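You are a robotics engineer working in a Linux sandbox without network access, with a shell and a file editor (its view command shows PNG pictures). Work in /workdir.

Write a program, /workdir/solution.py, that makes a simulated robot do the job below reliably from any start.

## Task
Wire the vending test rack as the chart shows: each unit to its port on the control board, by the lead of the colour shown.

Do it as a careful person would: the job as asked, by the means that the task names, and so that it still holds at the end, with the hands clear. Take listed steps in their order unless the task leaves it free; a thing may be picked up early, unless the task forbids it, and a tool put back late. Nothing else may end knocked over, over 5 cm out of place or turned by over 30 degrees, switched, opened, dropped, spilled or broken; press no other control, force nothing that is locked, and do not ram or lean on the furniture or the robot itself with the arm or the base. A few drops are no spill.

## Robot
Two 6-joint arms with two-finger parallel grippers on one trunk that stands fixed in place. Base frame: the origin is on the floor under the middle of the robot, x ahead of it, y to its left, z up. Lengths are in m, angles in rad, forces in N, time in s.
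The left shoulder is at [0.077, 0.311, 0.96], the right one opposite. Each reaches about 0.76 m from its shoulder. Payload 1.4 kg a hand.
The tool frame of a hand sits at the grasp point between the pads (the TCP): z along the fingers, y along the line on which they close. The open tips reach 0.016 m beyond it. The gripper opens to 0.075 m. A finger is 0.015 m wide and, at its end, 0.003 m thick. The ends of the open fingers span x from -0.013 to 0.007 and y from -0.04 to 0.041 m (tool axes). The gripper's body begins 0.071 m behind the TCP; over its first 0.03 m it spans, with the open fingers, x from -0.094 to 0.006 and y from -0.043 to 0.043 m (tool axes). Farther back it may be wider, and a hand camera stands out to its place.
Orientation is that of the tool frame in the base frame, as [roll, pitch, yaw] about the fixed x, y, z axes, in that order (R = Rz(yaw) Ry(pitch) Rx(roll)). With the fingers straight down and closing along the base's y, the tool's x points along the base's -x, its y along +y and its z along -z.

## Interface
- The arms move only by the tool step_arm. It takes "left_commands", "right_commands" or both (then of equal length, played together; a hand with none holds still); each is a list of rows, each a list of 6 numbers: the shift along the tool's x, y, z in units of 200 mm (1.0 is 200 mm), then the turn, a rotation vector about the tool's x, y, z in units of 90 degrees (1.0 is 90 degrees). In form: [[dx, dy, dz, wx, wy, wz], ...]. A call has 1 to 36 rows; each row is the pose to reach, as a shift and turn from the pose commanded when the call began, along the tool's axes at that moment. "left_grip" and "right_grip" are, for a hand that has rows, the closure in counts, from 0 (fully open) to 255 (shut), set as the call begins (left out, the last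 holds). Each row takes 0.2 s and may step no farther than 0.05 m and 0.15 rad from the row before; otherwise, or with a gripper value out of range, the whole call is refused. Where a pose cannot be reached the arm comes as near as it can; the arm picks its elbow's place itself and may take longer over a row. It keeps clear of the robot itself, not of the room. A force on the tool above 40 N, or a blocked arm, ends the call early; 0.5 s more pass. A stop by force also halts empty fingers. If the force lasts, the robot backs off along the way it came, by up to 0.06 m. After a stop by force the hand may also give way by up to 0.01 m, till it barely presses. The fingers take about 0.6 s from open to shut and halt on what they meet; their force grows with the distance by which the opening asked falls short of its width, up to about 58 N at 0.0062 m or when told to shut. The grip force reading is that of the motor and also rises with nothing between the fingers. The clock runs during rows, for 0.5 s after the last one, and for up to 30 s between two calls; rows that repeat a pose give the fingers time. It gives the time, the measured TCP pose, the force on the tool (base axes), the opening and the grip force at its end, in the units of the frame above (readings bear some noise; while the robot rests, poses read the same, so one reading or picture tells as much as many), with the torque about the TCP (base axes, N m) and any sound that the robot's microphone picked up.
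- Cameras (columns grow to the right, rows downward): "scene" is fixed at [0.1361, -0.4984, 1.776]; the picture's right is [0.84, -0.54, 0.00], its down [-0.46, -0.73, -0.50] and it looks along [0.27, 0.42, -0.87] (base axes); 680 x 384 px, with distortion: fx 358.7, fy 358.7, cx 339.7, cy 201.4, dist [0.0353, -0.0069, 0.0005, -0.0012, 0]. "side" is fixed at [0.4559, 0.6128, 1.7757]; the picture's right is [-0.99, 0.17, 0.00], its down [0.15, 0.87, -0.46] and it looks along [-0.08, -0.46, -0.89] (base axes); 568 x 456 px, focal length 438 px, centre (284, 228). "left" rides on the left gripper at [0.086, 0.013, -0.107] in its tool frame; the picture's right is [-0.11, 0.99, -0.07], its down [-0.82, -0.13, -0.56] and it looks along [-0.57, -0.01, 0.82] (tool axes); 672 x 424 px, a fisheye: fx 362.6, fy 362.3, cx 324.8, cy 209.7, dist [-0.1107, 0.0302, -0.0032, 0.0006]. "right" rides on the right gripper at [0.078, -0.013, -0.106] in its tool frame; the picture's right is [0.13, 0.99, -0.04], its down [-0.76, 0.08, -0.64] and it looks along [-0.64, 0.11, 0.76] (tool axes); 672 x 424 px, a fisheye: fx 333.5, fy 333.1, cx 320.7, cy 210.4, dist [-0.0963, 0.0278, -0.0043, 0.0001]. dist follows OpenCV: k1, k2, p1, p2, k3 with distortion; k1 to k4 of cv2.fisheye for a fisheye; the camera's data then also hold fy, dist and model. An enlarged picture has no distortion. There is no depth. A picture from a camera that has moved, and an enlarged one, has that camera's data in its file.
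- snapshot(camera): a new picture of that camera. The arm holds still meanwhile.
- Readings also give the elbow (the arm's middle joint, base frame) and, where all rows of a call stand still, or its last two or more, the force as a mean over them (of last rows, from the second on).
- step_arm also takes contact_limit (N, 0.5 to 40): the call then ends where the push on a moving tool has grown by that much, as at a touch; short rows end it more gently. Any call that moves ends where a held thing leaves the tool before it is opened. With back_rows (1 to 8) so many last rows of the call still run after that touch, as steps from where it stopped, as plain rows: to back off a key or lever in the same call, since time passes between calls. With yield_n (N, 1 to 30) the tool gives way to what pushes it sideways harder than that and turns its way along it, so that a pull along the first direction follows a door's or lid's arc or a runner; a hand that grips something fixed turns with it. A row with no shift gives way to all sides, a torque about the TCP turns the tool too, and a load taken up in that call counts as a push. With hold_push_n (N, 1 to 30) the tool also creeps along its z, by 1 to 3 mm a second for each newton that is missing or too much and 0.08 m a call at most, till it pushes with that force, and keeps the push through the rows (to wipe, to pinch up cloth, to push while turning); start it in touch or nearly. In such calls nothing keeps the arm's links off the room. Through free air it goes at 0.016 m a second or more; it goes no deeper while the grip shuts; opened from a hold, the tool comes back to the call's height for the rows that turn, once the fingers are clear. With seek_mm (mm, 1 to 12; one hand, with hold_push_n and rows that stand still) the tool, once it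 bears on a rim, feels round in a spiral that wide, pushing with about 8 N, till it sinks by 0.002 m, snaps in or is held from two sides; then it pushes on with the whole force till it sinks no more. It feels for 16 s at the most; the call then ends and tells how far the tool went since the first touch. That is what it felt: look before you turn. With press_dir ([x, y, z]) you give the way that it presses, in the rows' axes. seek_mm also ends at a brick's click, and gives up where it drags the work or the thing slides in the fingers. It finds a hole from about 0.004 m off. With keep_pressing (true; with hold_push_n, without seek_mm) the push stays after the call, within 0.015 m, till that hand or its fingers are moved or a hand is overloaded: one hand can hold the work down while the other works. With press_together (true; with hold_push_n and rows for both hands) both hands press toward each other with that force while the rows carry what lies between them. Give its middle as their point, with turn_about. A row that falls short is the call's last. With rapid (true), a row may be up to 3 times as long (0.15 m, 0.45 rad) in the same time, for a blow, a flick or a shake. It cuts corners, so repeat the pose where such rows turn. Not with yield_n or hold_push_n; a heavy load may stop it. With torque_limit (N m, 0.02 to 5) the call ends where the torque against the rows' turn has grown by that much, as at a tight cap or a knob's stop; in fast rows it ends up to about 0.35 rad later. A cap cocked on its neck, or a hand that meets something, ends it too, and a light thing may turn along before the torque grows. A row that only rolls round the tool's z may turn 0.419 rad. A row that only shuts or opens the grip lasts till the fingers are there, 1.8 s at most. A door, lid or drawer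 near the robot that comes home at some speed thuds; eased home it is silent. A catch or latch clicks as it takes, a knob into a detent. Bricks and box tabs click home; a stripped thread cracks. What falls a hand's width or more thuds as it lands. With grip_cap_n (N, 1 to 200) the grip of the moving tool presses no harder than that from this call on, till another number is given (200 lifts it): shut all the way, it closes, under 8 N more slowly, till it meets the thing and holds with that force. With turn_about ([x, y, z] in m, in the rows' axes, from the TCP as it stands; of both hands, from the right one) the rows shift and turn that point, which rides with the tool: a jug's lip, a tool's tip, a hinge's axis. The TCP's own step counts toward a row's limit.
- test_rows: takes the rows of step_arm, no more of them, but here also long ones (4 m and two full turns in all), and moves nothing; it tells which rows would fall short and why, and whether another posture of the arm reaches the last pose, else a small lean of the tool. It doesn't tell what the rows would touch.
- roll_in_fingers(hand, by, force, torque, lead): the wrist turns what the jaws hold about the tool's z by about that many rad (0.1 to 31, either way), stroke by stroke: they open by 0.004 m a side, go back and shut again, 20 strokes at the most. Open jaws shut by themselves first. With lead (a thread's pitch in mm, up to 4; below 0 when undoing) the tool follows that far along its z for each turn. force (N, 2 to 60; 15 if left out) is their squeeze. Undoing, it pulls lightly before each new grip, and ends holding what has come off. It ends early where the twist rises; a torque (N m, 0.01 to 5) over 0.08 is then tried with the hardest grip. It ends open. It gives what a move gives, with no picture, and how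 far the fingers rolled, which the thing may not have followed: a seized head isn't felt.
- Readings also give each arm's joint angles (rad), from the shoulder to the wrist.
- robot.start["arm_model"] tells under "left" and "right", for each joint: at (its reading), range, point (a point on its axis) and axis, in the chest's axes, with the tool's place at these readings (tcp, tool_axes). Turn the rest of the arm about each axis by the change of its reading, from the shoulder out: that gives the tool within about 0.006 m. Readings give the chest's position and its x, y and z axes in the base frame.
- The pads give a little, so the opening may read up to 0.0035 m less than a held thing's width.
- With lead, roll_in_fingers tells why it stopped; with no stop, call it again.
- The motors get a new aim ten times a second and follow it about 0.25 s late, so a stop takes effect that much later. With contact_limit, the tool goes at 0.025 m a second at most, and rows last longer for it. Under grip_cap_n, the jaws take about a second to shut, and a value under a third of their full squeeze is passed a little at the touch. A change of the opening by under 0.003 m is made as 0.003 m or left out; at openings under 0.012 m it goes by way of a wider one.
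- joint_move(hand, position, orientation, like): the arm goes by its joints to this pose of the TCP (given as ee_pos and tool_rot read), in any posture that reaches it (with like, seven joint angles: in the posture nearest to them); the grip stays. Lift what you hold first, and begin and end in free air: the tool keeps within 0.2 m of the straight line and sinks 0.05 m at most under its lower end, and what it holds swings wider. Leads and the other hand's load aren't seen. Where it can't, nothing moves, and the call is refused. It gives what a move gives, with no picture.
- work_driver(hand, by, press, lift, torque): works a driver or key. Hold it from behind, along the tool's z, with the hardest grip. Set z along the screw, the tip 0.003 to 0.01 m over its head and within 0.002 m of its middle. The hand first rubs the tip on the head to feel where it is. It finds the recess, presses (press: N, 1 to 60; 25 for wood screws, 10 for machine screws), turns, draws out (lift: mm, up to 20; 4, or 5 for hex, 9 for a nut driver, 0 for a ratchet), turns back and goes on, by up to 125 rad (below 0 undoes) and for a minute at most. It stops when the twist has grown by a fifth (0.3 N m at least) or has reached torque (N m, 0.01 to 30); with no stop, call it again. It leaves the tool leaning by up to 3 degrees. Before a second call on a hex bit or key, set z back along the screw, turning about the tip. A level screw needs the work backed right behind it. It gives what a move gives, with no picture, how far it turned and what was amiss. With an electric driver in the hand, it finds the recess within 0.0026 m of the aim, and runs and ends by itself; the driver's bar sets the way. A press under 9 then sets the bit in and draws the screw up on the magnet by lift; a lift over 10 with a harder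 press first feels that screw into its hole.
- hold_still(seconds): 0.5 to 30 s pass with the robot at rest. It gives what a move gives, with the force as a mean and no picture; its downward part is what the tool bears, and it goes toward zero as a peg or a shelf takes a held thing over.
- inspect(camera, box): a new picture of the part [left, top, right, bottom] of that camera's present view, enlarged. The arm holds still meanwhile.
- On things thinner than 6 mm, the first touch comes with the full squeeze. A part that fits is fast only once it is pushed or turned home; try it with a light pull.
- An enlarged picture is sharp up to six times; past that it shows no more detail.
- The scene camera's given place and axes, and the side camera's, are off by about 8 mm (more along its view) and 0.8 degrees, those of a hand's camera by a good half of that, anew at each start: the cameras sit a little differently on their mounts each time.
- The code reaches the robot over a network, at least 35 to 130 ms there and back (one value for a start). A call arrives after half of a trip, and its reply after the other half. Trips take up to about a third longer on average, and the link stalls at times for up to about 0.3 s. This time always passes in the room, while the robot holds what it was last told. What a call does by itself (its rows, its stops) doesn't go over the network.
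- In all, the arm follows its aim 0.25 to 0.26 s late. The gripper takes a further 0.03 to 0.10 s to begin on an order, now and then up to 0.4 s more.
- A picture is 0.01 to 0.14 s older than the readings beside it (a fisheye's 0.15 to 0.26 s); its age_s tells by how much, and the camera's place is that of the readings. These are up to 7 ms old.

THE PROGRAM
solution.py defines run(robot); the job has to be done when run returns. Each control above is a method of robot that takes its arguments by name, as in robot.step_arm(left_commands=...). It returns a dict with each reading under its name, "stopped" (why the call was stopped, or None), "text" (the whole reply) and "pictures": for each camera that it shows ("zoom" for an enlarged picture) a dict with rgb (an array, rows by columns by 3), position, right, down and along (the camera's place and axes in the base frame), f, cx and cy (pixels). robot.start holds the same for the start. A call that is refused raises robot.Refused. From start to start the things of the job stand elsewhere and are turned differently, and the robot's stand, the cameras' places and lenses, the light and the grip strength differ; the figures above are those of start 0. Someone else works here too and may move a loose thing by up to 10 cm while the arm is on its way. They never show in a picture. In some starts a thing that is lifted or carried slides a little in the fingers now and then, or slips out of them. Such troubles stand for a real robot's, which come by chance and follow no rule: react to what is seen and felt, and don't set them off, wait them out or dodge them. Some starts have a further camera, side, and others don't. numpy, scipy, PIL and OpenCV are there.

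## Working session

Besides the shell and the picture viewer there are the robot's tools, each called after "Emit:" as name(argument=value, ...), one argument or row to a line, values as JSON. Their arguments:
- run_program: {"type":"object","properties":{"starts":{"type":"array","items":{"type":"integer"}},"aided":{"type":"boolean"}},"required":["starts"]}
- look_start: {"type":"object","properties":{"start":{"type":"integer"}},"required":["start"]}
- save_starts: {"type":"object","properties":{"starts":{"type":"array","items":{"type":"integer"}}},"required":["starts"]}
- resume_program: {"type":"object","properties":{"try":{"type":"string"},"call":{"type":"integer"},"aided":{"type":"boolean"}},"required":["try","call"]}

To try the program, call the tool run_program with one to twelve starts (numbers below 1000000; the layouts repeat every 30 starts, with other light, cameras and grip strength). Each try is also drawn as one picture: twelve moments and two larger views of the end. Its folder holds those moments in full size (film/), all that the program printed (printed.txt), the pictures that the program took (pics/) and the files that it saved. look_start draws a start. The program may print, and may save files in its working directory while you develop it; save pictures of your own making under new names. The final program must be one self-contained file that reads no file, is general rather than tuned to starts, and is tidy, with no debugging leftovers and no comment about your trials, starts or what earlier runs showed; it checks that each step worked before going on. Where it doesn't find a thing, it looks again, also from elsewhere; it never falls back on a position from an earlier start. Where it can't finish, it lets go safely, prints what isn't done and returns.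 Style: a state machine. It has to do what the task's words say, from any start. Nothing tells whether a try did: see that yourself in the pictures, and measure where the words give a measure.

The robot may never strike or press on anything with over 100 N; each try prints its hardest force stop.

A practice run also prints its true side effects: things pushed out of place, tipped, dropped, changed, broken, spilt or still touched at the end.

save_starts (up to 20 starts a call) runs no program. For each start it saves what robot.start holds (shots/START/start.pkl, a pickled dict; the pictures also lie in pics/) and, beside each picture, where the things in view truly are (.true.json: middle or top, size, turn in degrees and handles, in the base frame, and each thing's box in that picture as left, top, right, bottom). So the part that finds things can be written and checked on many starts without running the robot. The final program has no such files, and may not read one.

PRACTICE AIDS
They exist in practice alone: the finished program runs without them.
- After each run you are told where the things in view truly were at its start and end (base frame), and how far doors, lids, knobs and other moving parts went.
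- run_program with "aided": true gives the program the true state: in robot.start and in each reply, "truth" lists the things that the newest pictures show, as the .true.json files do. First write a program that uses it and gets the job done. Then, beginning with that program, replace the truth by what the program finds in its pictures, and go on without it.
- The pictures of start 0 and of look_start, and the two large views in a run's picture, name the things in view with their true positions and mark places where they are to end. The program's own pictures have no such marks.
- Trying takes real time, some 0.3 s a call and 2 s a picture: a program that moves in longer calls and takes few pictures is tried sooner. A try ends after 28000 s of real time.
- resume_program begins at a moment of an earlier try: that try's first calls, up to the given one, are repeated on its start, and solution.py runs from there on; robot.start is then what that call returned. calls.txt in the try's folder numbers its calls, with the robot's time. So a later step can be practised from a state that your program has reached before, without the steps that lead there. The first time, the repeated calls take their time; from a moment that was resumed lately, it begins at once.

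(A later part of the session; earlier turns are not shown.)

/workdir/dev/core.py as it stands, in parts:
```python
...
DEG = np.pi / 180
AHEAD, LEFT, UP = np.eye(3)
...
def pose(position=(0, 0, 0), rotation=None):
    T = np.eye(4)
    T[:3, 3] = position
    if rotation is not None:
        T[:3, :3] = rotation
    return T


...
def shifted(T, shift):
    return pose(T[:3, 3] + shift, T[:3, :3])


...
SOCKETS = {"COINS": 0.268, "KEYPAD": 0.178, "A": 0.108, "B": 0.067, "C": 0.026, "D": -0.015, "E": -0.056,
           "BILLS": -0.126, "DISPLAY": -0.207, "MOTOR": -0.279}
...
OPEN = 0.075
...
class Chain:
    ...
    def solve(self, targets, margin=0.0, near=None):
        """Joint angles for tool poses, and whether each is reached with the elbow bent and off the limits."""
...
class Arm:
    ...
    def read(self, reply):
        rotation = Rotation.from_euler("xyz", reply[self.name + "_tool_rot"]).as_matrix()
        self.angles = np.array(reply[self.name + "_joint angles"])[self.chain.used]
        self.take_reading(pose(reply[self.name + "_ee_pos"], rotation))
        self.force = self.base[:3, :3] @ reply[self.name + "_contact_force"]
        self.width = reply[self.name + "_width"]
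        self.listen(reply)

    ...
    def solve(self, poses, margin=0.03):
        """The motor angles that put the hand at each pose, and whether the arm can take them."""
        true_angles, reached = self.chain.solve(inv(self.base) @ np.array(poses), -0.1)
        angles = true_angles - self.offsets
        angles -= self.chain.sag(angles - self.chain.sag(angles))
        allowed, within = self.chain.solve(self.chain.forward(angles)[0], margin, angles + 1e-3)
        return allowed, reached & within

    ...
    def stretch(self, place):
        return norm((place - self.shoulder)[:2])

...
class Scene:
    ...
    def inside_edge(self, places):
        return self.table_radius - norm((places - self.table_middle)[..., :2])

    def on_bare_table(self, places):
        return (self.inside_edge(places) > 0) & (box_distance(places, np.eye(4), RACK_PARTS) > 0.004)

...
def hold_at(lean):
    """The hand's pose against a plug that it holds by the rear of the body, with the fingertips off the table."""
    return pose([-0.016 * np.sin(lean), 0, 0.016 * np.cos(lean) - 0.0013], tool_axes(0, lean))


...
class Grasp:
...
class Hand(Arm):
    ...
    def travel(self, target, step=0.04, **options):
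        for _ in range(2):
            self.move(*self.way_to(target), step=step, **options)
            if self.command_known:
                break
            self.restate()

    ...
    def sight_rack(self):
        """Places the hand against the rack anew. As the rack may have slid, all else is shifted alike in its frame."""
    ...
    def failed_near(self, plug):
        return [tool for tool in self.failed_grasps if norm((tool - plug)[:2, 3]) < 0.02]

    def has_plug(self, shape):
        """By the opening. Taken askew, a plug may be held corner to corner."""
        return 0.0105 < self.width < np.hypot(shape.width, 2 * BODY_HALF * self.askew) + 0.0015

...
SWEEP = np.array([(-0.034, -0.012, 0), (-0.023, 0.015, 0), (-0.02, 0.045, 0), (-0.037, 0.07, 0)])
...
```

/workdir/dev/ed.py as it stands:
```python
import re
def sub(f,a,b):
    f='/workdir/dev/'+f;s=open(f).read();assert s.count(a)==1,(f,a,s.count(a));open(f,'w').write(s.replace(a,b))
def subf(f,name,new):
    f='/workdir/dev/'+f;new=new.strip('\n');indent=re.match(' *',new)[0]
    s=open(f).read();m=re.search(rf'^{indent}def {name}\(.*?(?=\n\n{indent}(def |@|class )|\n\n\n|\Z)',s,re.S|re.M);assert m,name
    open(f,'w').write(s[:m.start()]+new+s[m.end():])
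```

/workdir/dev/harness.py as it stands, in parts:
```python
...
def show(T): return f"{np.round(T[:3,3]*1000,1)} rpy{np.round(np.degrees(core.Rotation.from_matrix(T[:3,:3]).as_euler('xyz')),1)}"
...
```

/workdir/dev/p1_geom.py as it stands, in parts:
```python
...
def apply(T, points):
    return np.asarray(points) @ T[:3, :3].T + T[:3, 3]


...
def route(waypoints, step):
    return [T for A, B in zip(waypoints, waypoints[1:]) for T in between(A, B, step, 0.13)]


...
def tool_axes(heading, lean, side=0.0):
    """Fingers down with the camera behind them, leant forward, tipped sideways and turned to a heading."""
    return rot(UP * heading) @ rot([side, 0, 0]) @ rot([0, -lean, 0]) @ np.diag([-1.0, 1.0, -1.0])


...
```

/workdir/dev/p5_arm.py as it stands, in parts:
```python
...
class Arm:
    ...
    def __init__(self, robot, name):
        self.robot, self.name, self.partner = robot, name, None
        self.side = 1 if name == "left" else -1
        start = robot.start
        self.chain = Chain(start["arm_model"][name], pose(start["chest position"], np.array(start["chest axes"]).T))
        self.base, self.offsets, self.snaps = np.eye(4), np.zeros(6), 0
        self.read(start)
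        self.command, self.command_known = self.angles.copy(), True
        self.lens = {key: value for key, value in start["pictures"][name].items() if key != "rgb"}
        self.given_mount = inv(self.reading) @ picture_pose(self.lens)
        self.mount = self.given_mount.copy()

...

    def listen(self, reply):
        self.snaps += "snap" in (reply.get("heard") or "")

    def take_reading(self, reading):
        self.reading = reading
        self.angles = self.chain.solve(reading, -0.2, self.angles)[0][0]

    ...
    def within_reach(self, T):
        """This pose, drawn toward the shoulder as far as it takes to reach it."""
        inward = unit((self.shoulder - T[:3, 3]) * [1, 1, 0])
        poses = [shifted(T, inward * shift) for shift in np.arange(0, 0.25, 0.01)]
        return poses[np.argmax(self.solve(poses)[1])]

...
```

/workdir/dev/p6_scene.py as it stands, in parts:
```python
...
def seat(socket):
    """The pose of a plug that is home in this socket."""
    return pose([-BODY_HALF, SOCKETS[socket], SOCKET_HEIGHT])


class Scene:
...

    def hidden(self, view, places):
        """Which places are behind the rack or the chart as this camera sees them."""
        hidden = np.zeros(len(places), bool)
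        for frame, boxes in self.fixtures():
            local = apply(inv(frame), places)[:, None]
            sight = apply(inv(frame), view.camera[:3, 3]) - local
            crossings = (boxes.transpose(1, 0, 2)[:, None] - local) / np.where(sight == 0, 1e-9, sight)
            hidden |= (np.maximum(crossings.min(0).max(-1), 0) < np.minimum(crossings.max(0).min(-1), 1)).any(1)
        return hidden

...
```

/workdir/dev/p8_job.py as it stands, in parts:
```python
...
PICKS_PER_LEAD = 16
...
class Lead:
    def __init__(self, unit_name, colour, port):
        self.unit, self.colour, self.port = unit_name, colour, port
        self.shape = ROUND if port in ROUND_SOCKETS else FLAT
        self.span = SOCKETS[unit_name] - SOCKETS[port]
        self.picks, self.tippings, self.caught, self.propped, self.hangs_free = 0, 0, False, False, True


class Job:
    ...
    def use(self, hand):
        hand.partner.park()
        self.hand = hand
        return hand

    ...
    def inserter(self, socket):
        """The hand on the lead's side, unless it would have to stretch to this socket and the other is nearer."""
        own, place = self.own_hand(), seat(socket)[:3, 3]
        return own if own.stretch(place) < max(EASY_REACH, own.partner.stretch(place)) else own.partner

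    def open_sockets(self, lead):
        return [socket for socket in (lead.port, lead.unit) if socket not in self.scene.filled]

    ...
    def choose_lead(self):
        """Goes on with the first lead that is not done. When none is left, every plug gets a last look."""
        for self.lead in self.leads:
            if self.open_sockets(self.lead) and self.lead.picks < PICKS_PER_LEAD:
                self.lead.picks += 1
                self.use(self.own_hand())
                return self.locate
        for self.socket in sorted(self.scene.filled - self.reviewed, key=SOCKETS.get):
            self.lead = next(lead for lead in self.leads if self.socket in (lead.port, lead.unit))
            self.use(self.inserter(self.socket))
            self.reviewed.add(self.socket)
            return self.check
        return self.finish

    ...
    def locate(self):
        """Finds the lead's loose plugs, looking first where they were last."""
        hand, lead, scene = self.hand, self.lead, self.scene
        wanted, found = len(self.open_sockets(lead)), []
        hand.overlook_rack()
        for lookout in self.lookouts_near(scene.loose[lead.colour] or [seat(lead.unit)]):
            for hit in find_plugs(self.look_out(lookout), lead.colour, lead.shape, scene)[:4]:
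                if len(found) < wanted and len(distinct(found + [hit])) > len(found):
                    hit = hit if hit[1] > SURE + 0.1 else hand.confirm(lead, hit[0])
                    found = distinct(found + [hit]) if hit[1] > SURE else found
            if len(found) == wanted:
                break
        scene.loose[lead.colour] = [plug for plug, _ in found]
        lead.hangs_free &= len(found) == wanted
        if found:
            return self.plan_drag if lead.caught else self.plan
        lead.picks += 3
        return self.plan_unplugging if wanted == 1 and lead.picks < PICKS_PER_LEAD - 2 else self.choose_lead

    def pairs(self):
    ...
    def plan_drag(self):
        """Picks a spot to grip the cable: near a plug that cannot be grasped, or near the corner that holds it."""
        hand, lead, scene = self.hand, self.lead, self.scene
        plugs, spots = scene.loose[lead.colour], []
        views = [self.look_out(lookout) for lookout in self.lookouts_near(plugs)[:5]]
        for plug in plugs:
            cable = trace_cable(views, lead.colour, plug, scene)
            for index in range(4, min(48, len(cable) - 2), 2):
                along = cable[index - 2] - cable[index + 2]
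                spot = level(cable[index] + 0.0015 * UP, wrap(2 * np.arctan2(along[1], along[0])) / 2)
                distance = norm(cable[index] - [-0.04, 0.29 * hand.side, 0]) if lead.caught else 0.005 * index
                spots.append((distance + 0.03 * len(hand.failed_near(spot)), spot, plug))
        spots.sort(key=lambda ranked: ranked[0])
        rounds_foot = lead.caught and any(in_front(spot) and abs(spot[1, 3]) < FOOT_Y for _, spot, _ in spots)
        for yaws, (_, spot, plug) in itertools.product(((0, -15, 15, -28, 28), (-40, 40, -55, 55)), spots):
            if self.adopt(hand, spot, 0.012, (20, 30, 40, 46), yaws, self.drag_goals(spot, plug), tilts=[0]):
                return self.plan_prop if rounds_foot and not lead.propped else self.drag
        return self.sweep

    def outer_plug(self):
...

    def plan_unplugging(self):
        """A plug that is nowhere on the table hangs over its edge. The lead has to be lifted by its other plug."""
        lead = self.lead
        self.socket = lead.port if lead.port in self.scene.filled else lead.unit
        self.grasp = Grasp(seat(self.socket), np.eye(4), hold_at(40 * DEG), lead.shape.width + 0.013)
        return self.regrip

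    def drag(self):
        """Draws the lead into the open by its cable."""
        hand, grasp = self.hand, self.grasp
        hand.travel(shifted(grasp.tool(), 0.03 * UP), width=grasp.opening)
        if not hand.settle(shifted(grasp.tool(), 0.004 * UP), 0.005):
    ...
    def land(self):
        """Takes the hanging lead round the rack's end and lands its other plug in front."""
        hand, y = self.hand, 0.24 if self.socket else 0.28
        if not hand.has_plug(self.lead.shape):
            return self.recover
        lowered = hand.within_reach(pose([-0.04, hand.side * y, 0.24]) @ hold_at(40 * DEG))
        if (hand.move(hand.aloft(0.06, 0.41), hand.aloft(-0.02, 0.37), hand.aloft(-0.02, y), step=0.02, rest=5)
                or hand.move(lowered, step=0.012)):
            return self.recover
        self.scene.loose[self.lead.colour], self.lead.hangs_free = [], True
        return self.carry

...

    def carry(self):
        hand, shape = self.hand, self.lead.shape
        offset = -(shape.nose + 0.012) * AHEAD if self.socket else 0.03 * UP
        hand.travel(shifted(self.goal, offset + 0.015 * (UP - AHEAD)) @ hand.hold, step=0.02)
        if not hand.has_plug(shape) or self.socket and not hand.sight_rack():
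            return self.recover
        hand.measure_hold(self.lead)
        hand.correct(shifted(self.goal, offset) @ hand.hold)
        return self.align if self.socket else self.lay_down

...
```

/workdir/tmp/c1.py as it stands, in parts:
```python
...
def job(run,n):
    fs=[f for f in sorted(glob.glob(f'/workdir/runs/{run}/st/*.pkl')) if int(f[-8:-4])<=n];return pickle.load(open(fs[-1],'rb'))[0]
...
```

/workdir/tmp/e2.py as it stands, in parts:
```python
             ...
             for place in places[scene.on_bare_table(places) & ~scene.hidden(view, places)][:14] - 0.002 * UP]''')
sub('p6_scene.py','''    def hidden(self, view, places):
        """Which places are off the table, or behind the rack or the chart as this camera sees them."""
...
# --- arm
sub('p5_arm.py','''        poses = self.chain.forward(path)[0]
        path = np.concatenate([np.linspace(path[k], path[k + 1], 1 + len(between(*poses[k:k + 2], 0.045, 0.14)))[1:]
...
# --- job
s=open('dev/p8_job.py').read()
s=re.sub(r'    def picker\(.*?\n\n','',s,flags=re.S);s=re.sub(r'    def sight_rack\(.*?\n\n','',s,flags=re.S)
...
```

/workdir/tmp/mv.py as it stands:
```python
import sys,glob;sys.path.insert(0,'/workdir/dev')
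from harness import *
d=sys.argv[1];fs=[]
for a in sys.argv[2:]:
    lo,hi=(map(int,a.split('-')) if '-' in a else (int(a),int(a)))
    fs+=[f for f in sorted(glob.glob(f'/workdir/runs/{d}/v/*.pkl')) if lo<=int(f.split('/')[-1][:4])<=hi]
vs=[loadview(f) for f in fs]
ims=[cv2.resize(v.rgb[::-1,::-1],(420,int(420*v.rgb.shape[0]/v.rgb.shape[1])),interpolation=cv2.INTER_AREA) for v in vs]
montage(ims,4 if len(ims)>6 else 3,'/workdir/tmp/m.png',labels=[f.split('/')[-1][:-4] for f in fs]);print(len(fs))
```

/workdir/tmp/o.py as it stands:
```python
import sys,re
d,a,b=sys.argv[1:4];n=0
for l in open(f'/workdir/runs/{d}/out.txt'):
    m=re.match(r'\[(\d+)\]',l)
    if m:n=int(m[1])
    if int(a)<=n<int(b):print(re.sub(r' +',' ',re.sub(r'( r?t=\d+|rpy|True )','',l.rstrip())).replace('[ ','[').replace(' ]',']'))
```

View /workdir/tmp/m.png

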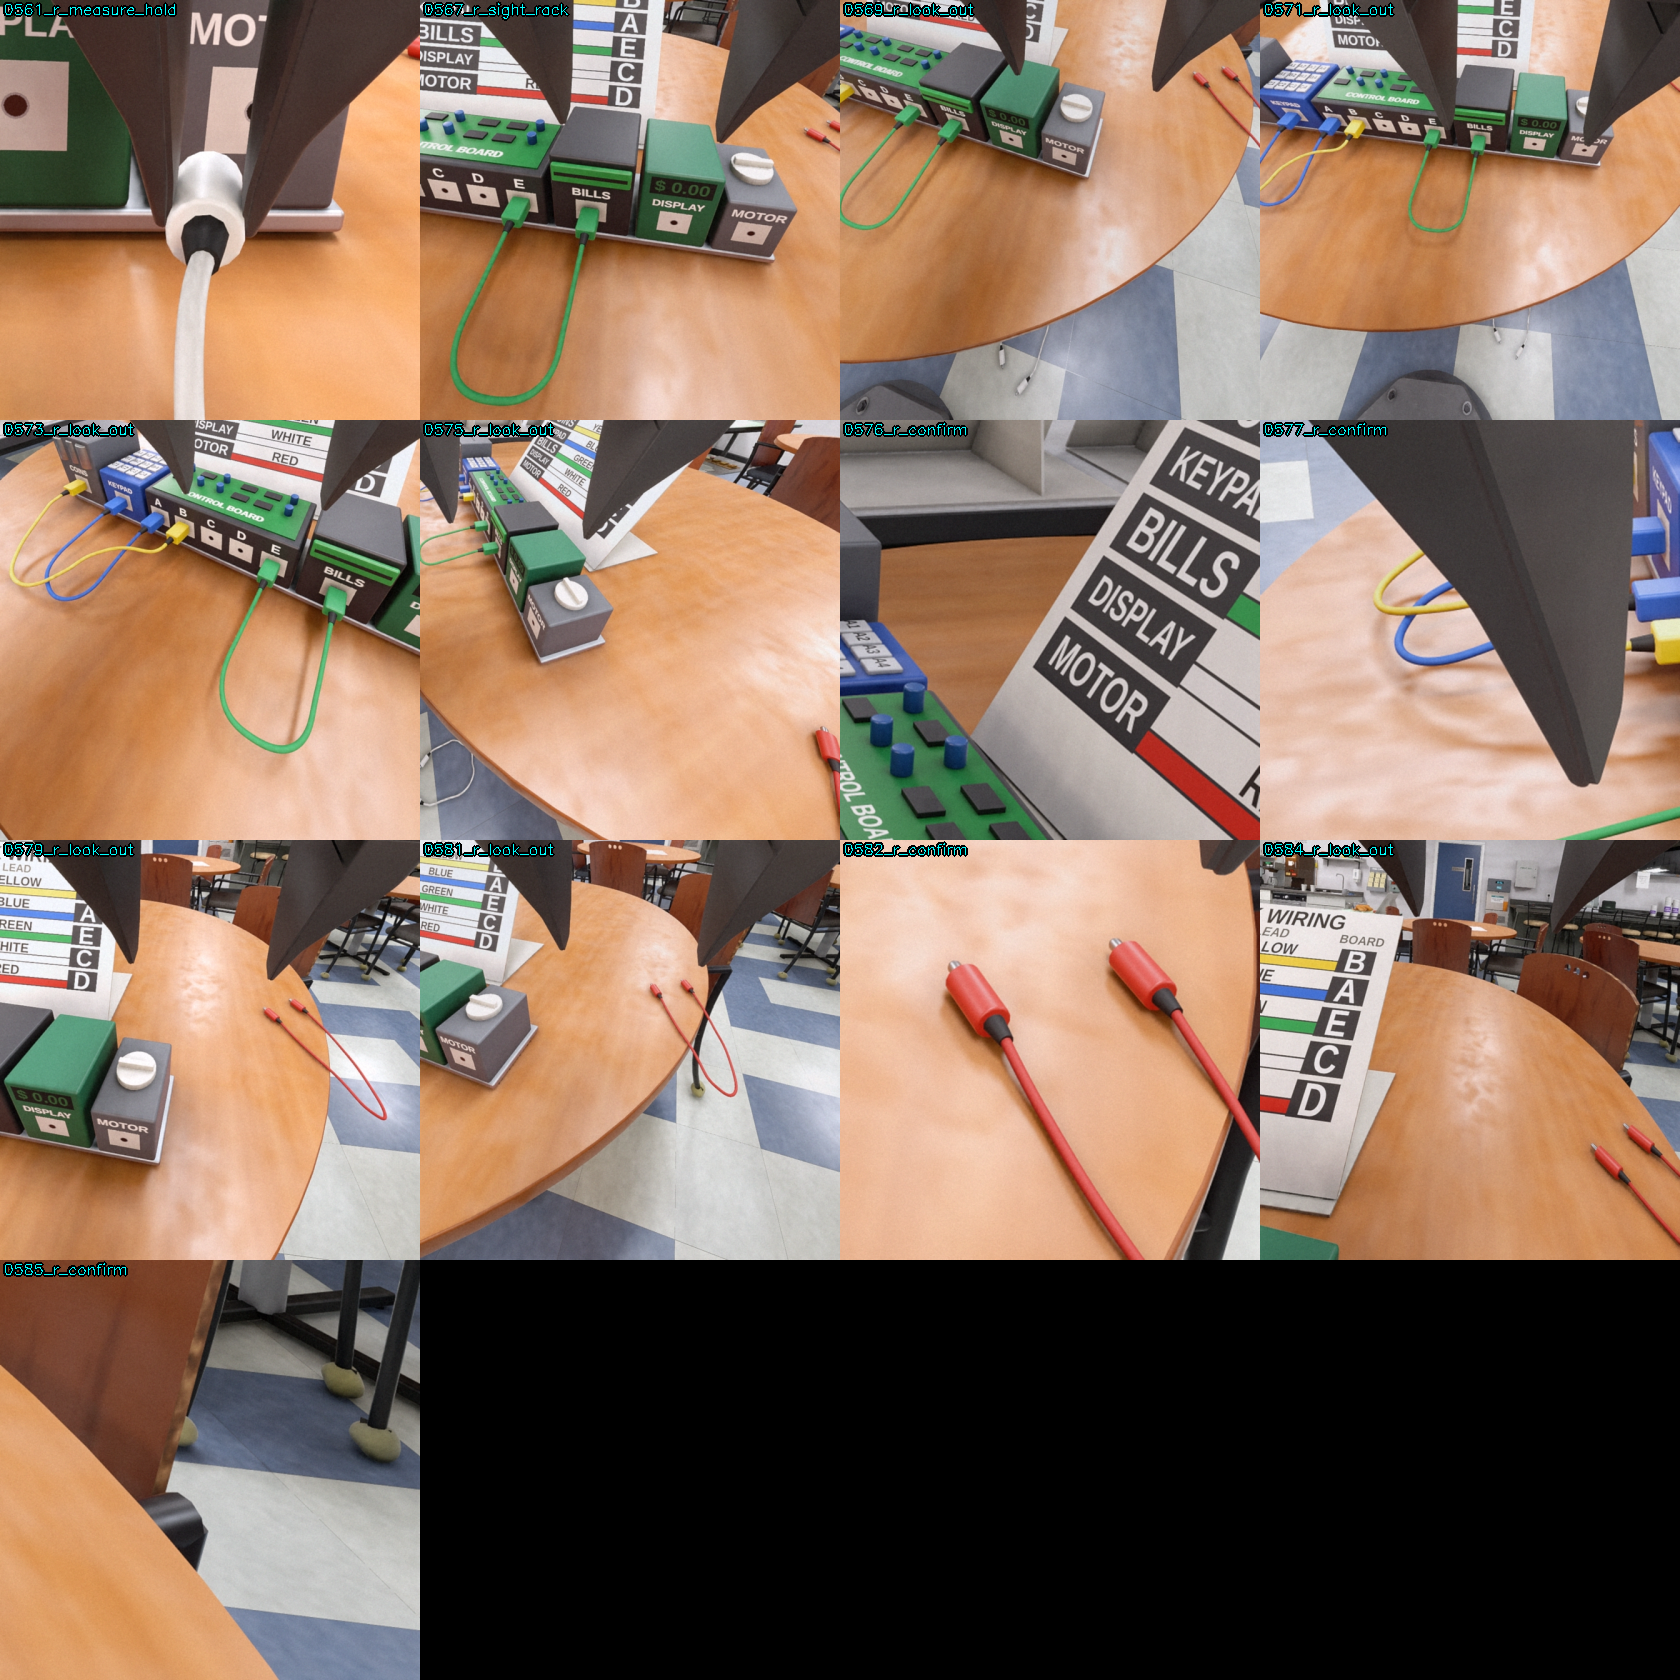

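```bash
cd /workdir && cat > tmp/land.py <<'E'
import re,glob,sys,numpy as np
rows=[]
for d in sorted(glob.glob('/workdir/runs/0[4-9]*')):
    if d.split('/')[-1][:3] not in sys.argv[1:]: continue
    try: L=open(d+'/out.txt').readlines()
    except: continue
    land=None;thud=''
    for i,l in enumerate(L):
        g=re.match(r' +plan_grasp \(twist .*?rpy\[(.*?)\] hold .*?rpy\[(.*?)\]',l)
        if g and not land: grasp=(round(float(g[1].split()[2])),round(float(g[2].split()[1])))
        if 'thud' in l and land: thud+=state[0]
        m=re.match(r'\[(\d+)\] t=\d+ rt=\d+ (\w+) (\w+) (\w+) ?(.*)',l)
        if not m: continue
        state=m[2]
        if m[2]=='LAND': land=m[4];thud='';n=m[1]
        if m[2] in('PLAN','CHOOSE_LEAD') and land and (m[2]=='PLAN' or '-7' in m[5] and '-73' in m[5]):
            P=[(np.array(a.split(),float),np.array(b.split(),float)) for a,b in re.findall(r'\[([^\]]*)\] rpy\[([^\]]*)\]',m[5])]
            own=0
            if land=='None': P=sorted(P,key=lambda p:min(np.hypot(p[0][0]+70,abs(p[0][1])-y) for y in(245,315)));own=P[0][0][1] if P else 0;P=P[1:]
            else: P=[p for p in P if p[0][2]<35]
            for p in P: rows.append((m[3],land!='None',d.split('/')[-1].replace('_start','/')+'@'+n,p[0][0],p[0][1],p[1][2],grasp,own,thud))
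            land=None
print('direct thuds',[(r[2],r[3],r[-1]) for r in rows if r[1] and (r[-1] or not -115<r[3]<-70)])
for r in sorted([r for r in rows if not r[1]],key=lambda r:(r[0],abs(r[7])>280,r[6][1])):print(r[0][0],r[2],'%d,%d,%d'%r[3:6],'g%d,%d'%r[6],'own %d'%r[7],r[8])
E
python3 tmp/land.py 055 056 059 065 | paste - - | sed 's/np.float64//g'
```

```text
direct thuds [('055/312@220', (147.9), ''), ('055/312@220', (139.0), ''), ('056/325@477', (-133.2), ''), ('056/332@347', (-127.4), ''), ('065/306@753', (-36.0), '')]	b 065/68@1173 -87,101,27 g0,30 own 220 
b 065/68@1121 -167,291,175 g0,40 own 248 	r 055/322@443 -103,-277,-3 g12,47 own -242 
r 055/323@450 -92,-285,-5 g0,47 own -243 	r 056/331@463 -79,-272,0 g-24,47 own -239 
r 059/350@520 -85,-278,-4 g0,47 own -242 	r 059/354@459 -63,-282,-12 g0,47 own -318 
w 055/322@335 -81,-319,-21 g24,20 own -243 	w 059/352@366 -60,-313,-12 g12,20 own -244 
w 055/319@386 -84,-302,-10 g0,30 own -243 	w 059/349@342 -84,-299,-12 g0,30 own -243 
w 065/1@557 -242,-269,148 g0,30 own -191 CL	w 065/96@705 -51,-305,-5 g0,30 own -244 
w 055/312@350 -83,-293,-9 g45,40 own -243 	w 056/325@324 -200,-253,-83 g45,40 own -241 
w 056/329@419 -62,-331,-22 g45,40 own -242 	w 065/325@318 -173,-148,-98 g45,40 own -236 
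w 065/89@554 -59,-333,-20 g35,40 own -244 	w 059/355@310 -105,-270,-7 g24,30 own -312 
w 055/323@342 -74,-260,-36 g24,40 own -316 	w 059/360@386 -45,-256,-27 g45,40 own -316 
w 065/38@928 -62,-256,-49 g0,40 own -313 	w 055/321@356 -54,-280,-33 g12,47 own -316 
w 056/330@343 -54,-258,-24 g45,47 own -314 	w 059/350@405 -54,-279,-32 g12,47 own -314 
w 059/351@363 -57,-269,-28 g12,47 own -316 	w 059/359@303 -57,-253,-29 g12,47 own -317 
w 065/359@466 -53,-236,-20 g12,47 own -314 	y 065/89@333 -67,57,153 g0,10 own 251 
y 055/323@233 -86,306,20 g-24,20 own 252 	y 056/331@219 -84,317,20 g-24,20 own 249 
y 055/315@253 -97,274,19 g-45,30 own 239 	y 059/353@220 -87,310,24 g-35,30 own 243 
y 065/329@251 -76,306,-8 g-45,30 own 245 	y 065/359@344 -201,-21,-68 g0,30 own 58 C
y 056/335@219 -86,306,21 g-35,40 own 243 	y 056/328@281 -111,287,19 g-35,47 own 243 
y 065/306@221 -97,295,13 g0,47 own 243 	y 065/6@260 -102,298,16 g0,47 own 243 
y 055/318@255 -60,256,22 g0,40 own 317 	y 055/322@220 -63,279,47 g-35,40 own 313 
y 056/329@279 -72,298,14 g45,40 own 320 	y 059/352@248 -60,341,88 g-45,40 own 311 
y 059/356@317 -72,239,32 g-45,40 own 314 	y 059/358@273 -90,219,2 g-24,40 own 314 
y 065/1@221 -49,262,29 g-24,40 own 314 	y 065/359@292 52,302,42 g180,40 own 319 
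y 065/38@290 -28,207,13 g12,40 own 314 	y 065/89@278 161,241,104 g180,40 own 321 
y 056/326@263 -79,244,31 g-45,47 own 312 	y 056/334@298 -52,250,27 g0,47 own 313 
y 059/350@250 -69,263,28 g-12,47 own 313 	y 065/68@316 -29,200,9 g0,47 own 314 
```

```bash
cd /workdir/dev && python3 - <<'E'
from ed import *
sub('p5_arm.py',"self.base, self.offsets, self.snaps = np.eye(4), np.zeros(6), 0","self.base, self.offsets, self.snaps, self.thuds = np.eye(4), np.zeros(6), 0, 0")
subf('p5_arm.py','listen','''
    def listen(self, reply):
        heard = reply.get("heard") or ""
        self.snaps += "snap" in heard
        self.thuds += "thud" in heard
''')
sub('p8_job.py',"        self.picks, self.tippings, self.caught, self.propped, self.hangs_free = 0, 0, False, False, True\n","""        self.picks = self.tippings = self.falls = 0
        self.caught, self.propped, self.hangs_free = False, False, True
""")
sub('p8_job.py',"""        lowered = hand.within_reach(pose([-0.04, hand.side * y, 0.24]) @ hold_at(40 * DEG))
""","""        x = -0.015 if self.lead.falls else -0.055 if abs(self.goal[1, 3]) > y + 0.03 else -0.04
        lowered = hand.within_reach(pose([x, hand.side * y, 0.24]) @ hold_at(40 * DEG))
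""")
sub('p8_job.py',"""        hand.travel(shifted(self.goal, offset + 0.015 * (UP - AHEAD)) @ hand.hold, step=0.02)
        if not hand.has_plug(shape) or self.socket and not hand.sight_rack():
            return self.recover
""","""        hand.thuds = 0
        hand.travel(shifted(self.goal, offset + 0.015 * (UP - AHEAD)) @ hand.hold, step=0.02)
        if not hand.has_plug(shape) or self.socket and not hand.sight_rack():
            return self.recover
        if hand.thuds and not self.socket and len(self.open_sockets(self.lead)) == 2 and self.lead.falls < 2:
            self.lead.falls, self.ways_to_tip = self.lead.falls + 1, []
            return self.hoist
""")
sub('p8_job.py',"""    def carry(self):
""",'''    def carry(self):
        """Brings the plug to its goal. A thud tells that the other plug has gone over the table's edge."""
''')
sub('p6_scene.py',"""    def hidden(self, view, places):""",'''    def under_cable(self, place, but):
        """Whether the cable from a filled socket, other than these, runs over this place."""
        return place[0] < 0 and any(abs(place[1] - SOCKETS[socket]) < 0.036 for socket in self.filled - set(but))

    def hidden(self, view, places):''')
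sub('p8_job.py',"""                spots.append((distance + 0.03 * len(hand.failed_near(spot)), spot, plug))
""","""                if not scene.under_cable(cable[index], but=(lead.port, lead.unit)):
                    spots.append((distance + 0.03 * len(hand.failed_near(spot)), spot, plug))
""")
sub('p8_job.py',"""        return self.sweep
""","""        return self.sweep if len(self.open_sockets(lead)) == 2 else self.plan_unplugging
""")
sub('p8_job.py',"""        return self.plan_unplugging if wanted == 1 and lead.picks < PICKS_PER_LEAD - 2 else self.choose_lead
""","""        return self.plan_unplugging if wanted == 1 else self.choose_lead
""")
subf('p8_job.py','plan_unplugging','''
    def plan_unplugging(self):
        """The last plug hangs over the table's edge or is out of reach: the lead has to be lifted by its first."""
        lead = self.lead
        if lead.picks >= PICKS_PER_LEAD - 2:
            return self.choose_lead
        self.socket = lead.port if lead.port in self.scene.filled else lead.unit
        self.use(self.inserter(self.socket))
        self.grasp = Grasp(seat(self.socket), np.eye(4), hold_at(40 * DEG), lead.shape.width + 0.013)
        return self.regrip
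''')
sub('p8_job.py',"        self.use(self.inserter(self.socket))\n        self.grasp = Grasp(seat","        self.grasp = Grasp(seat")
E
sh build.sh; cd ..; python3 tmp/o.py 065_start68 696 716 | grep -vE "plan_grasp None" | cut -c1-200 | head; python3 tmp/o.py 065_start38 760 870 | grep -vE "plan_grasp None|sight_rack|LOCATE|CHOOSE|PLAN_DRAG" | cut -c1-200 | head -30; python3 tmp/mv.py 065_start68 696-712
```

```text
[696] LOCATE white B
 sight_rack W [579.8 18.6 726.2] [0. 0.1 3.1]
[700] PLAN white B ([203.1 -251.4 7.] [0. 0. 0.], [204.4 -321.5 7.] [0. 0. 0.])
[700] PLAN_DRAG white None
[710] SWEEP white None
[710] CHOOSE_LEAD white None ([203.1 -251.4 7.] [0. 0. 0.], [204.4 -321.5 7.] [0. 0. 0.])
[710] LOCATE white None
 sight_rack W [580.4 17.5 726.1] [0. 0.1 3.]
[714] PLAN white None ([203.1 -251.4 7.] [0. 0. 0.], [204.4 -321.5 7.] [0. 0. 0.])
[714] PLAN_DRAG white None
[764] PLAN white B ([218.7 -247. 7.] [0. 0. 2.], [220.5 -317. 7.] [0. 0. 2.])
[774] SWEEP white None
[778] PLAN white None ([218.7 -247. 7.] [0. 0. 2.], [220.5 -317. 7.] [0. 0. 2.])
[788] SWEEP white None
[792] PLAN white None ([218.7 -247. 7.] [0. 0. 2.], [220.5 -317. 7.] [0. 0. 2.])
[802] SWEEP white None
[806] PLAN white None ([218.7 -247. 7.] [0. 0. 2.], [220.5 -317. 7.] [0. 0. 2.])
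[816] SWEEP white None
[820] PLAN white None ([218.7 -247. 7.] [0. 0. 2.], [220.5 -317. 7.] [0. 0. 2.])
[830] SWEEP white None
[834] PLAN white None ([218.7 -247. 7.] [0. 0. 2.], [220.5 -317. 7.] [0. 0. 2.])
 plan_grasp (twist -1.7] [0. 0. 28.] hold [-11.5 0. 9.8] [180. 46. 180.] open 0.034 plug [139.9 -321.9 3.5] [0. 0. 1.3], [20. -400. 12.] [0. 0. 0.6])
[844] DRAG white None ([218.7 -247. 7.] [0. 0. 2.], [220.5 -317. 7.] [0. 0. 2.])
 settle [3.6 -3.1 -0.2]
 pull [9. -397. 33.]
[857] SET_ASIDE white None
 pull [11. -397. 27.]
[864] PLAN white None ([219.7 -247. 7.] [0. 0. 2.], [123.9 -406.4 7.] [0. 0. -2.])
 plan_grasp (twist [0. 0. 0.] hold [-10.3 0. 11.] [180. 40. 180.] open 0.036 plug [121.2 -406.5 6.] [-1.3 -3.2 -1.9], [-70. -315. 7.] [0. 0. -14.3])
[864] PICK white None
 confirm ([119.7 -407.2 1.8] [-4.9 -0.9 -2.], 0.90)
 settle [2.3 0.6 3.2]
 confirm ([119.5 -407.1 1.6] [-3.4 -0.1 -2.], 0.91)
 settle [0. -0.4 -1.6]
8
```

View /workdir/tmp/m.png

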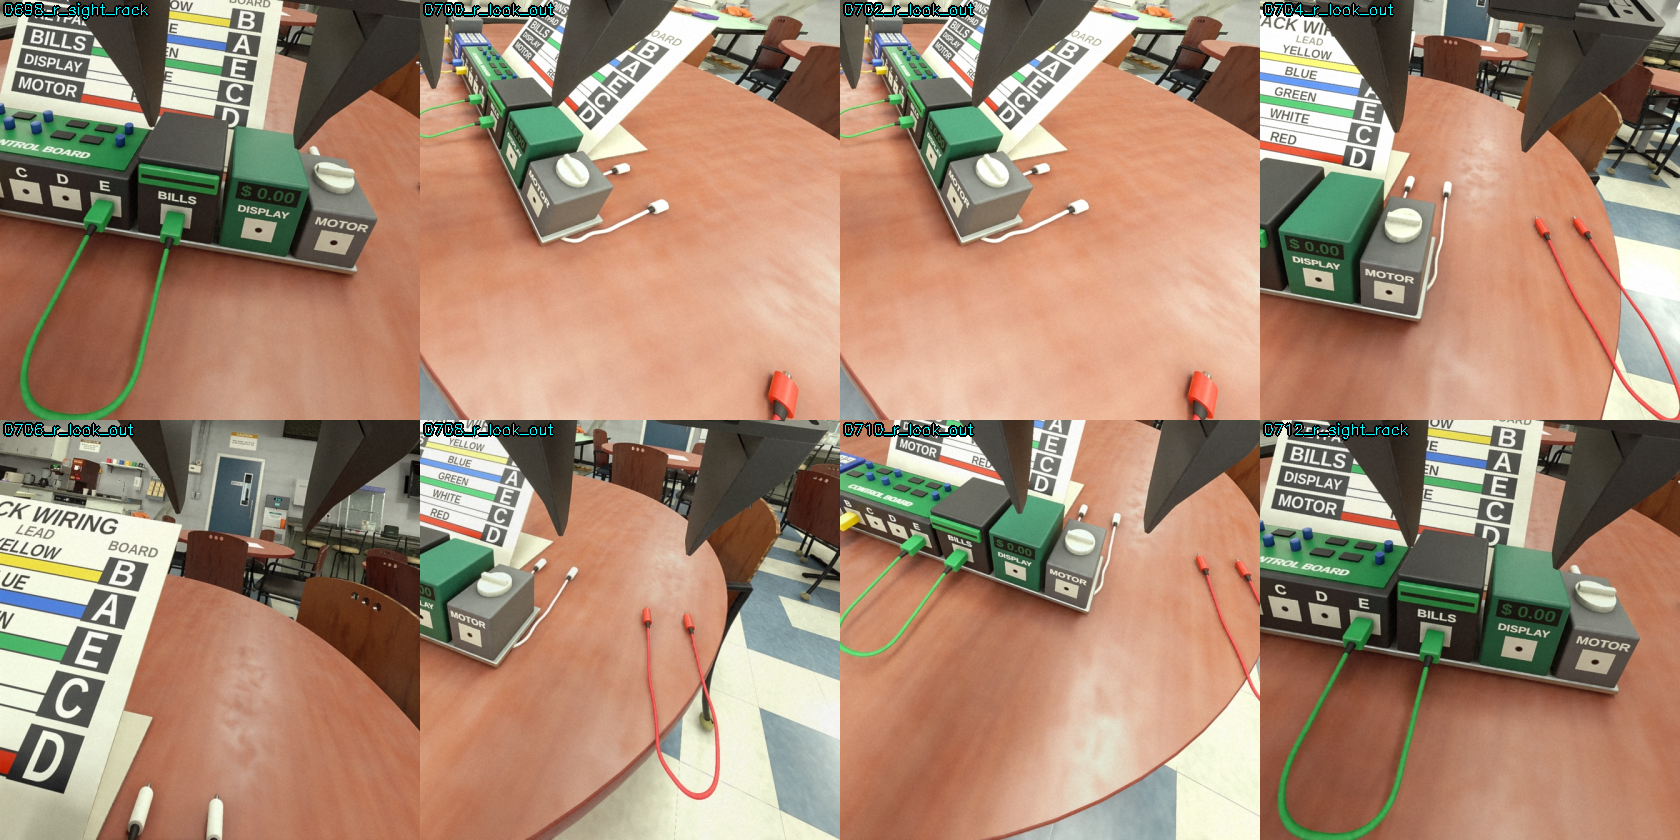

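```bash
cd /workdir/tmp && cat c1.py; grep -n -A6 "def tool_axes" ../dev/p1_geom.py; cat > sw.py <<'E'
from c1 import *
import re,time
for run,col in(('065_start68','white'),('065_start38','white'),('065_start1','red'),('065_start359','yellow')):
    n=int(re.search(rf'\[(\d+)\][^\n]* SWEEP {col}',open(f'/workdir/runs/{run}/out.txt').read())[1])
    J=job(run,n);h=J.hand;sc=J.scene
    plug=min(sc.loose[col],key=lambda p:abs(abs(p[1,3])-.42));s=h.side*np.sign(.42-abs(plug[1,3]))
    print(run,n,show(plug),h.stretch(plug[:3,3]))
    for d in(.05,.075,.1,.125):
        places=apply(plug,np.array([(-d,-.014*s,0),(-d-.01,.06*s,0)]))*[1,1,0]
        out=[np.round(sc.inside_edge(places),3),sc.on_bare_table(places),round(h.stretch(places[0]),3),round(h.stretch(places[1]),3)]
        places=[T[:3,3] for T in [pose(places[0]),*route([pose(p) for p in places],.015)]]
        tip=np.array([0.006,-h.side*OPEN/2,0.016])
        for turns in(list(itertools.product(np.arange(-75,76,3),np.arange(22,47,3),[0])),list(itertools.product(-h.side*np.arange(40,131,6),[0,15],h.side*np.arange(40,76,5)))):
            t=time.time();paths=np.array([[pose(p,tool_axes(*np.array(turn)*DEG))@pose(-tip) for p in places] for turn in turns]);poses=paths.reshape(-1,4,4)
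            room=(sc.room(h,poses,OPEN)*h.solve(poses,.045)[1]).reshape(len(paths),-1).min(1)
            out+=[round(room.max(),4),tuple(map(int,turns[room.argmax()])),round(time.time()-t,1)]
        print('  ',d,*out)
E
python3 sw.py; python3 -c "
from c1 import *
J=job('065_start1',627);print(J.hands[1].chain.low,J.hands[1].chain.high,J.hands[1].chain.points,J.hands[1].chain.tool)"
```

```text
import sys,glob; sys.path.insert(0,'/workdir/dev')
from harness import *
from core import *
def job(run,n):
    fs=[f for f in sorted(glob.glob(f'/workdir/runs/{run}/st/*.pkl')) if int(f[-8:-4])<=n];return pickle.load(open(fs[-1],'rb'))[0]
if __name__=='__main__':
  run=sys.argv[1];L={l[0]:l for l in loadlog('/workdir/runs/'+run)}
  for n in map(int,sys.argv[2:]):
    J=job(run,n);h=J.hand;h.read(L[n][3]);T=h.tool
    m,r=hand_spheres(h,h.width);P=apply(T,m)
    print(n,show(T),'cam',np.round((T@h.mount)[:3,3],3),'view',np.round((T@h.mount)[:3,2],2),np.round(h.force,1),'lag',np.round((h.aim-T)[:3,3]*1e3))
    for nm,(f,b) in zip(('rack','chart'),J.scene.fixtures()):
        g=box_distance(P,f,b)-r;k=np.argmin(g);print('    ',nm,round(float(g[k]),4),m[k],r[k],end='')
    print()
  print('mount',h.mount[:3,3],'chart',show(J.scene.chart))
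96:def tool_axes(heading, lean, side=0.0):
97-    """Fingers down with the camera behind them, leant forward, tipped sideways and turned to a heading."""
98-    return rot(UP * heading) @ rot([side, 0, 0]) @ rot([0, -lean, 0]) @ np.diag([-1.0, 1.0, -1.0])
99-
100-
101-class View:
102-    """An undistorted picture and the pose of its camera (x right, y down, z along the view)."""
065_start68 710 [ 203.9 -321.7    7.1] rpy[-0.5 -1.1  0.4] 0.7219584101919202
   0.05 [0.26  0.192] [ True  True] 0.671 0.668 0.0 (-75, 22, 0) 0.5 0.0 (40, 0, -40) 0.4
   0.075 [0.244 0.179] [ True  True] 0.646 0.644 0.0 (-75, 22, 0) 0.5 0.0 (40, 0, -40) 0.4
   0.1 [0.228 0.164] [ True  True] 0.621 0.619 0.0 (-75, 22, 0) 0.5 0.0 (40, 0, -40) 0.3
   0.125 [0.211 0.149] [False  True] 0.596 0.594 0.0 (-75, 22, 0) 0.5 0.0 (40, 0, -40) 0.3
065_start38 774 [ 217.6 -318.6    7.1] rpy[-1.1 -1.1  1.8] 0.7232529191316388
   0.05 [0.261 0.193] [ True  True] 0.673 0.668 0.0 (-75, 22, 0) 0.5 0.0 (40, 0, -40) 0.4
   0.075 [0.245 0.18 ] [ True  True] 0.648 0.643 0.0 (-75, 22, 0) 0.5 0.0 (40, 0, -40) 0.4
   0.1 [0.229 0.165] [ True  True] 0.623 0.619 0.0 (-75, 22, 0) 0.6 0.0 (40, 0, -40) 0.3
   0.125 [0.212 0.15 ] [False  True] 0.598 0.594 0.0 (-75, 22, 0) 0.5 0.0001 (118, 15, -75) 0.3
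065_start1 641 [ 257.4 -474.9    7.1] rpy[ 0.6 -1.1 34.3] 0.7679162003224418
   0.05 [0.048 0.085] [ True  True] 0.743 0.683 0.0 (-75, 22, 0) 0.6 0.0 (40, 0, -40) 0.6
   0.075 [0.029 0.064] [ True  True] 0.727 0.665 0.0 (-75, 22, 0) 0.6 0.0172 (106, 0, -70) 0.6
   0.1 [0.009 0.043] [ True  True] 0.71 0.648 0.0 (-75, 22, 0) 0.6 0.0174 (76, 15, -60) 0.6
   0.125 [-0.011  0.022] [False  True] 0.695 0.631 0.0 (-75, 22, 0) 0.6 0.0175 (64, 15, -55) 0.6
065_start359 225 [187.3 311.    4.3] rpy[ 2.6  1.4 33.2] 0.6448217769053369
   0.05 [0.26  0.186] [ True  True] 0.618 0.56 -0.0 (-75, 22, 0) 0.7 0.0 (-40, 0, 40) 0.4
   0.075 [0.259 0.184] [ True False] 0.601 0.542 -0.0 (-75, 22, 0) 0.7 -0.0 (-40, 0, 40) 0.3
   0.1 [0.255 0.181] [ True False] 0.584 0.523 -0.0 (-75, 22, 0) 0.7 -0.0 (-130, 15, 40) 0.3
   0.125 [0.25  0.176] [False False] 0.568 0.506 -0.0 (-75, 22, 0) 0.7 -0.0 (-130, 15, 40) 0.3
[-2.5831 -1.5359  0.0349 -1.5359  0.0349 -2.0595] [3.0194 2.0595 3.0543 1.5359 3.1067 2.0595] [[ 0.0599 -0.3     0.9193]
 [ 0.0762 -0.3116  0.9602]
 [ 0.0934 -0.3239  1.2234]
 [ 0.2982 -0.4702  1.24  ]
 [ 0.331  -0.4936  1.1664]
 [ 0.2988 -0.4714  1.1307]] [[-1.      0.0016 -0.0014  0.2546]
 [ 0.0017  0.9998 -0.0191 -0.4738]
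 [ 0.0014 -0.0191 -0.9998  0.9998]
 [ 0.      0.      0.      1.    ]]
```

```bash
cd /workdir/tmp && cat > sw.py <<'E'
from c1 import *
import re,time
for run,col in(('065_start68','white'),('065_start38','white')):
    n=int(re.search(rf'\[(\d+)\][^\n]* SWEEP {col}',open(f'/workdir/runs/{run}/out.txt').read())[1])
    J=job(run,n);h=J.hand;sc=J.scene
    plug=min(sc.loose[col],key=lambda p:abs(abs(p[1,3])-.42));s=h.side*np.sign(.42-abs(plug[1,3]))
    print(run,n,show(plug),h.stretch(plug[:3,3]),show(sc.chart))
    turns=np.array(list(itertools.product(np.arange(-120,121,8),np.arange(-16,65,8),np.arange(-72,73,8))))
    Rs=np.array([pose(rotation=tool_axes(*t*DEG)) for t in turns])
    for d,off in((0,.018),(.025,.012),(.05,.012),(.075,.012),(.1,.012)):
        p=apply(plug,np.array([-d,-off*s,0]))*[1,1,0];out=[]
        for w,f in((OPEN,-1),(OPEN,1),(0,1)):
            poses=pose(p)@Rs@pose(-np.array([0.006,f*h.side*w/2,0.016]))
            room=sc.room(h,poses,w);ok=room>.002;room[ok]*=h.solve(poses[ok],.045)[1]
            out+=[int((room>.002).sum()),round(room.max(),4),turns[room.argmax()]]
        print('  ',d,*out)
E
python3 sw.py; grep -n -B1 -A6 "^RACK_PARTS\|^CHART_SHEET" ../dev/p[23]*.py | cut -c1-170
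```

```text
065_start68 710 [ 203.9 -321.7    7.1] rpy[-0.5 -1.1  0.4] 0.7219584101919202 [139.3 -10.4   0.7] rpy[-0.1 30.4 -2.9]
   0 0 0.002 [ 96  32 -48] 0 0.002 [56 40  0] 0 0.002 [-64  32  24]
   0.025 0 0.002 [ 80   0 -40] 0 0.002 [96  0 64] 0 0.002 [-24   8   0]
   0.05 3 0.0023 [ 96  48 -72] 1 0.0057 [-104  -16   48] 0 0.0019 [64 16  0]
   0.075 0 0.0018 [56 16 -8] 17 0.0104 [ 0 48 64] 2 0.0057 [-104  -16   32]
   0.1 0 0.002 [40 16  8] 21 0.003 [-8 40 72] 0 0.002 [-8 24 64]
065_start38 774 [ 217.6 -318.6    7.1] rpy[-1.1 -1.1  1.8] 0.7232529191316388 [146.3  -9.    0.2] rpy[-0.2 30.4 -1.3]
   0 0 0.002 [-96  64 -64] 0 0.0019 [120   0   8] 0 0.002 [-48   8 -16]
   0.025 0 0.002 [-80  48  -8] 0 0.002 [112   0  16] 0 0.002 [112  -8  -8]
   0.05 2 0.0057 [ 40  56 -24] 0 0.002 [-32   8   8] 0 0.002 [ 96  48 -40]
   0.075 10 0.0083 [ 96  56 -72] 10 0.007 [ 0 48 72] 4 0.005 [-8 40 48]
   0.1 4 0.004 [40 48 -8] 75 0.0121 [-8 32 64] 58 0.0094 [-24  24  56]
../dev/p2_rack.py-10-PLATE = np.array([0.0150, 0.0135])
../dev/p2_rack.py:11:RACK_PARTS = np.array([[[-0.003, -0.315, 0], [0.098, 0.315, 0.012]], [[0, 0.225, 0], [0.088, 0.310, 0.124]],
../dev/p2_rack.py-12-                       [[-0.007, 0.232, 0.082], [0, 0.302, 0.118]], [[0, 0.138, 0], [0.088, 0.217, 0.084]],
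../dev/p2_rack.py-13-                       [[0, -0.080, 0], [0.088, 0.131, 0.082]], [[0.02, -0.070, 0], [0.08, 0.210, 0.097]],
../dev/p2_rack.py-14-                       [[0, -0.164, 0], [0.088, -0.088, 0.110]], [[-0.007, -0.160, 0.083], [0, -0.092, 0.103]],
../dev/p2_rack.py-15-                       [[0, -0.240, 0], [0.088, -0.172, 0.106]], [[0, -0.307, 0], [0.088, -0.250, 0.083]],
../dev/p2_rack.py-16-                       [[0.024, -0.299, 0], [0.064, -0.259, 0.098]]])
../dev/p2_rack.py-17-
--
../dev/p3_chart.py-7-CHART_FACE = pose([-0.085, 0, 0], rot([0, 30 * DEG, 0]))
../dev/p3_chart.py:8:CHART_SHEET = np.array([[[0, -0.21, 0], [0.006, 0.21, 0.307]]])
../dev/p3_chart.py-9-CHART_ROWS = 0.229 - 0.038 * np.arange(5)
../dev/p3_chart.py-10-UNIT_BOXES = [((0.1348, z), (0.0583, 0.016)) for z in CHART_ROWS]
../dev/p3_chart.py-11-PORT_BOXES = [((-0.1578, z), (0.0248, 0.016)) for z in CHART_ROWS]
../dev/p3_chart.py-12-BARS = [((-0.028, z - 0.009), (0.08, 0.003)) for z in CHART_ROWS]
../dev/p3_chart.py-13-BOX_POINTS, BOX_OUTWARD = rims(UNIT_BOXES + PORT_BOXES)
../dev/p3_chart.py-14-
```

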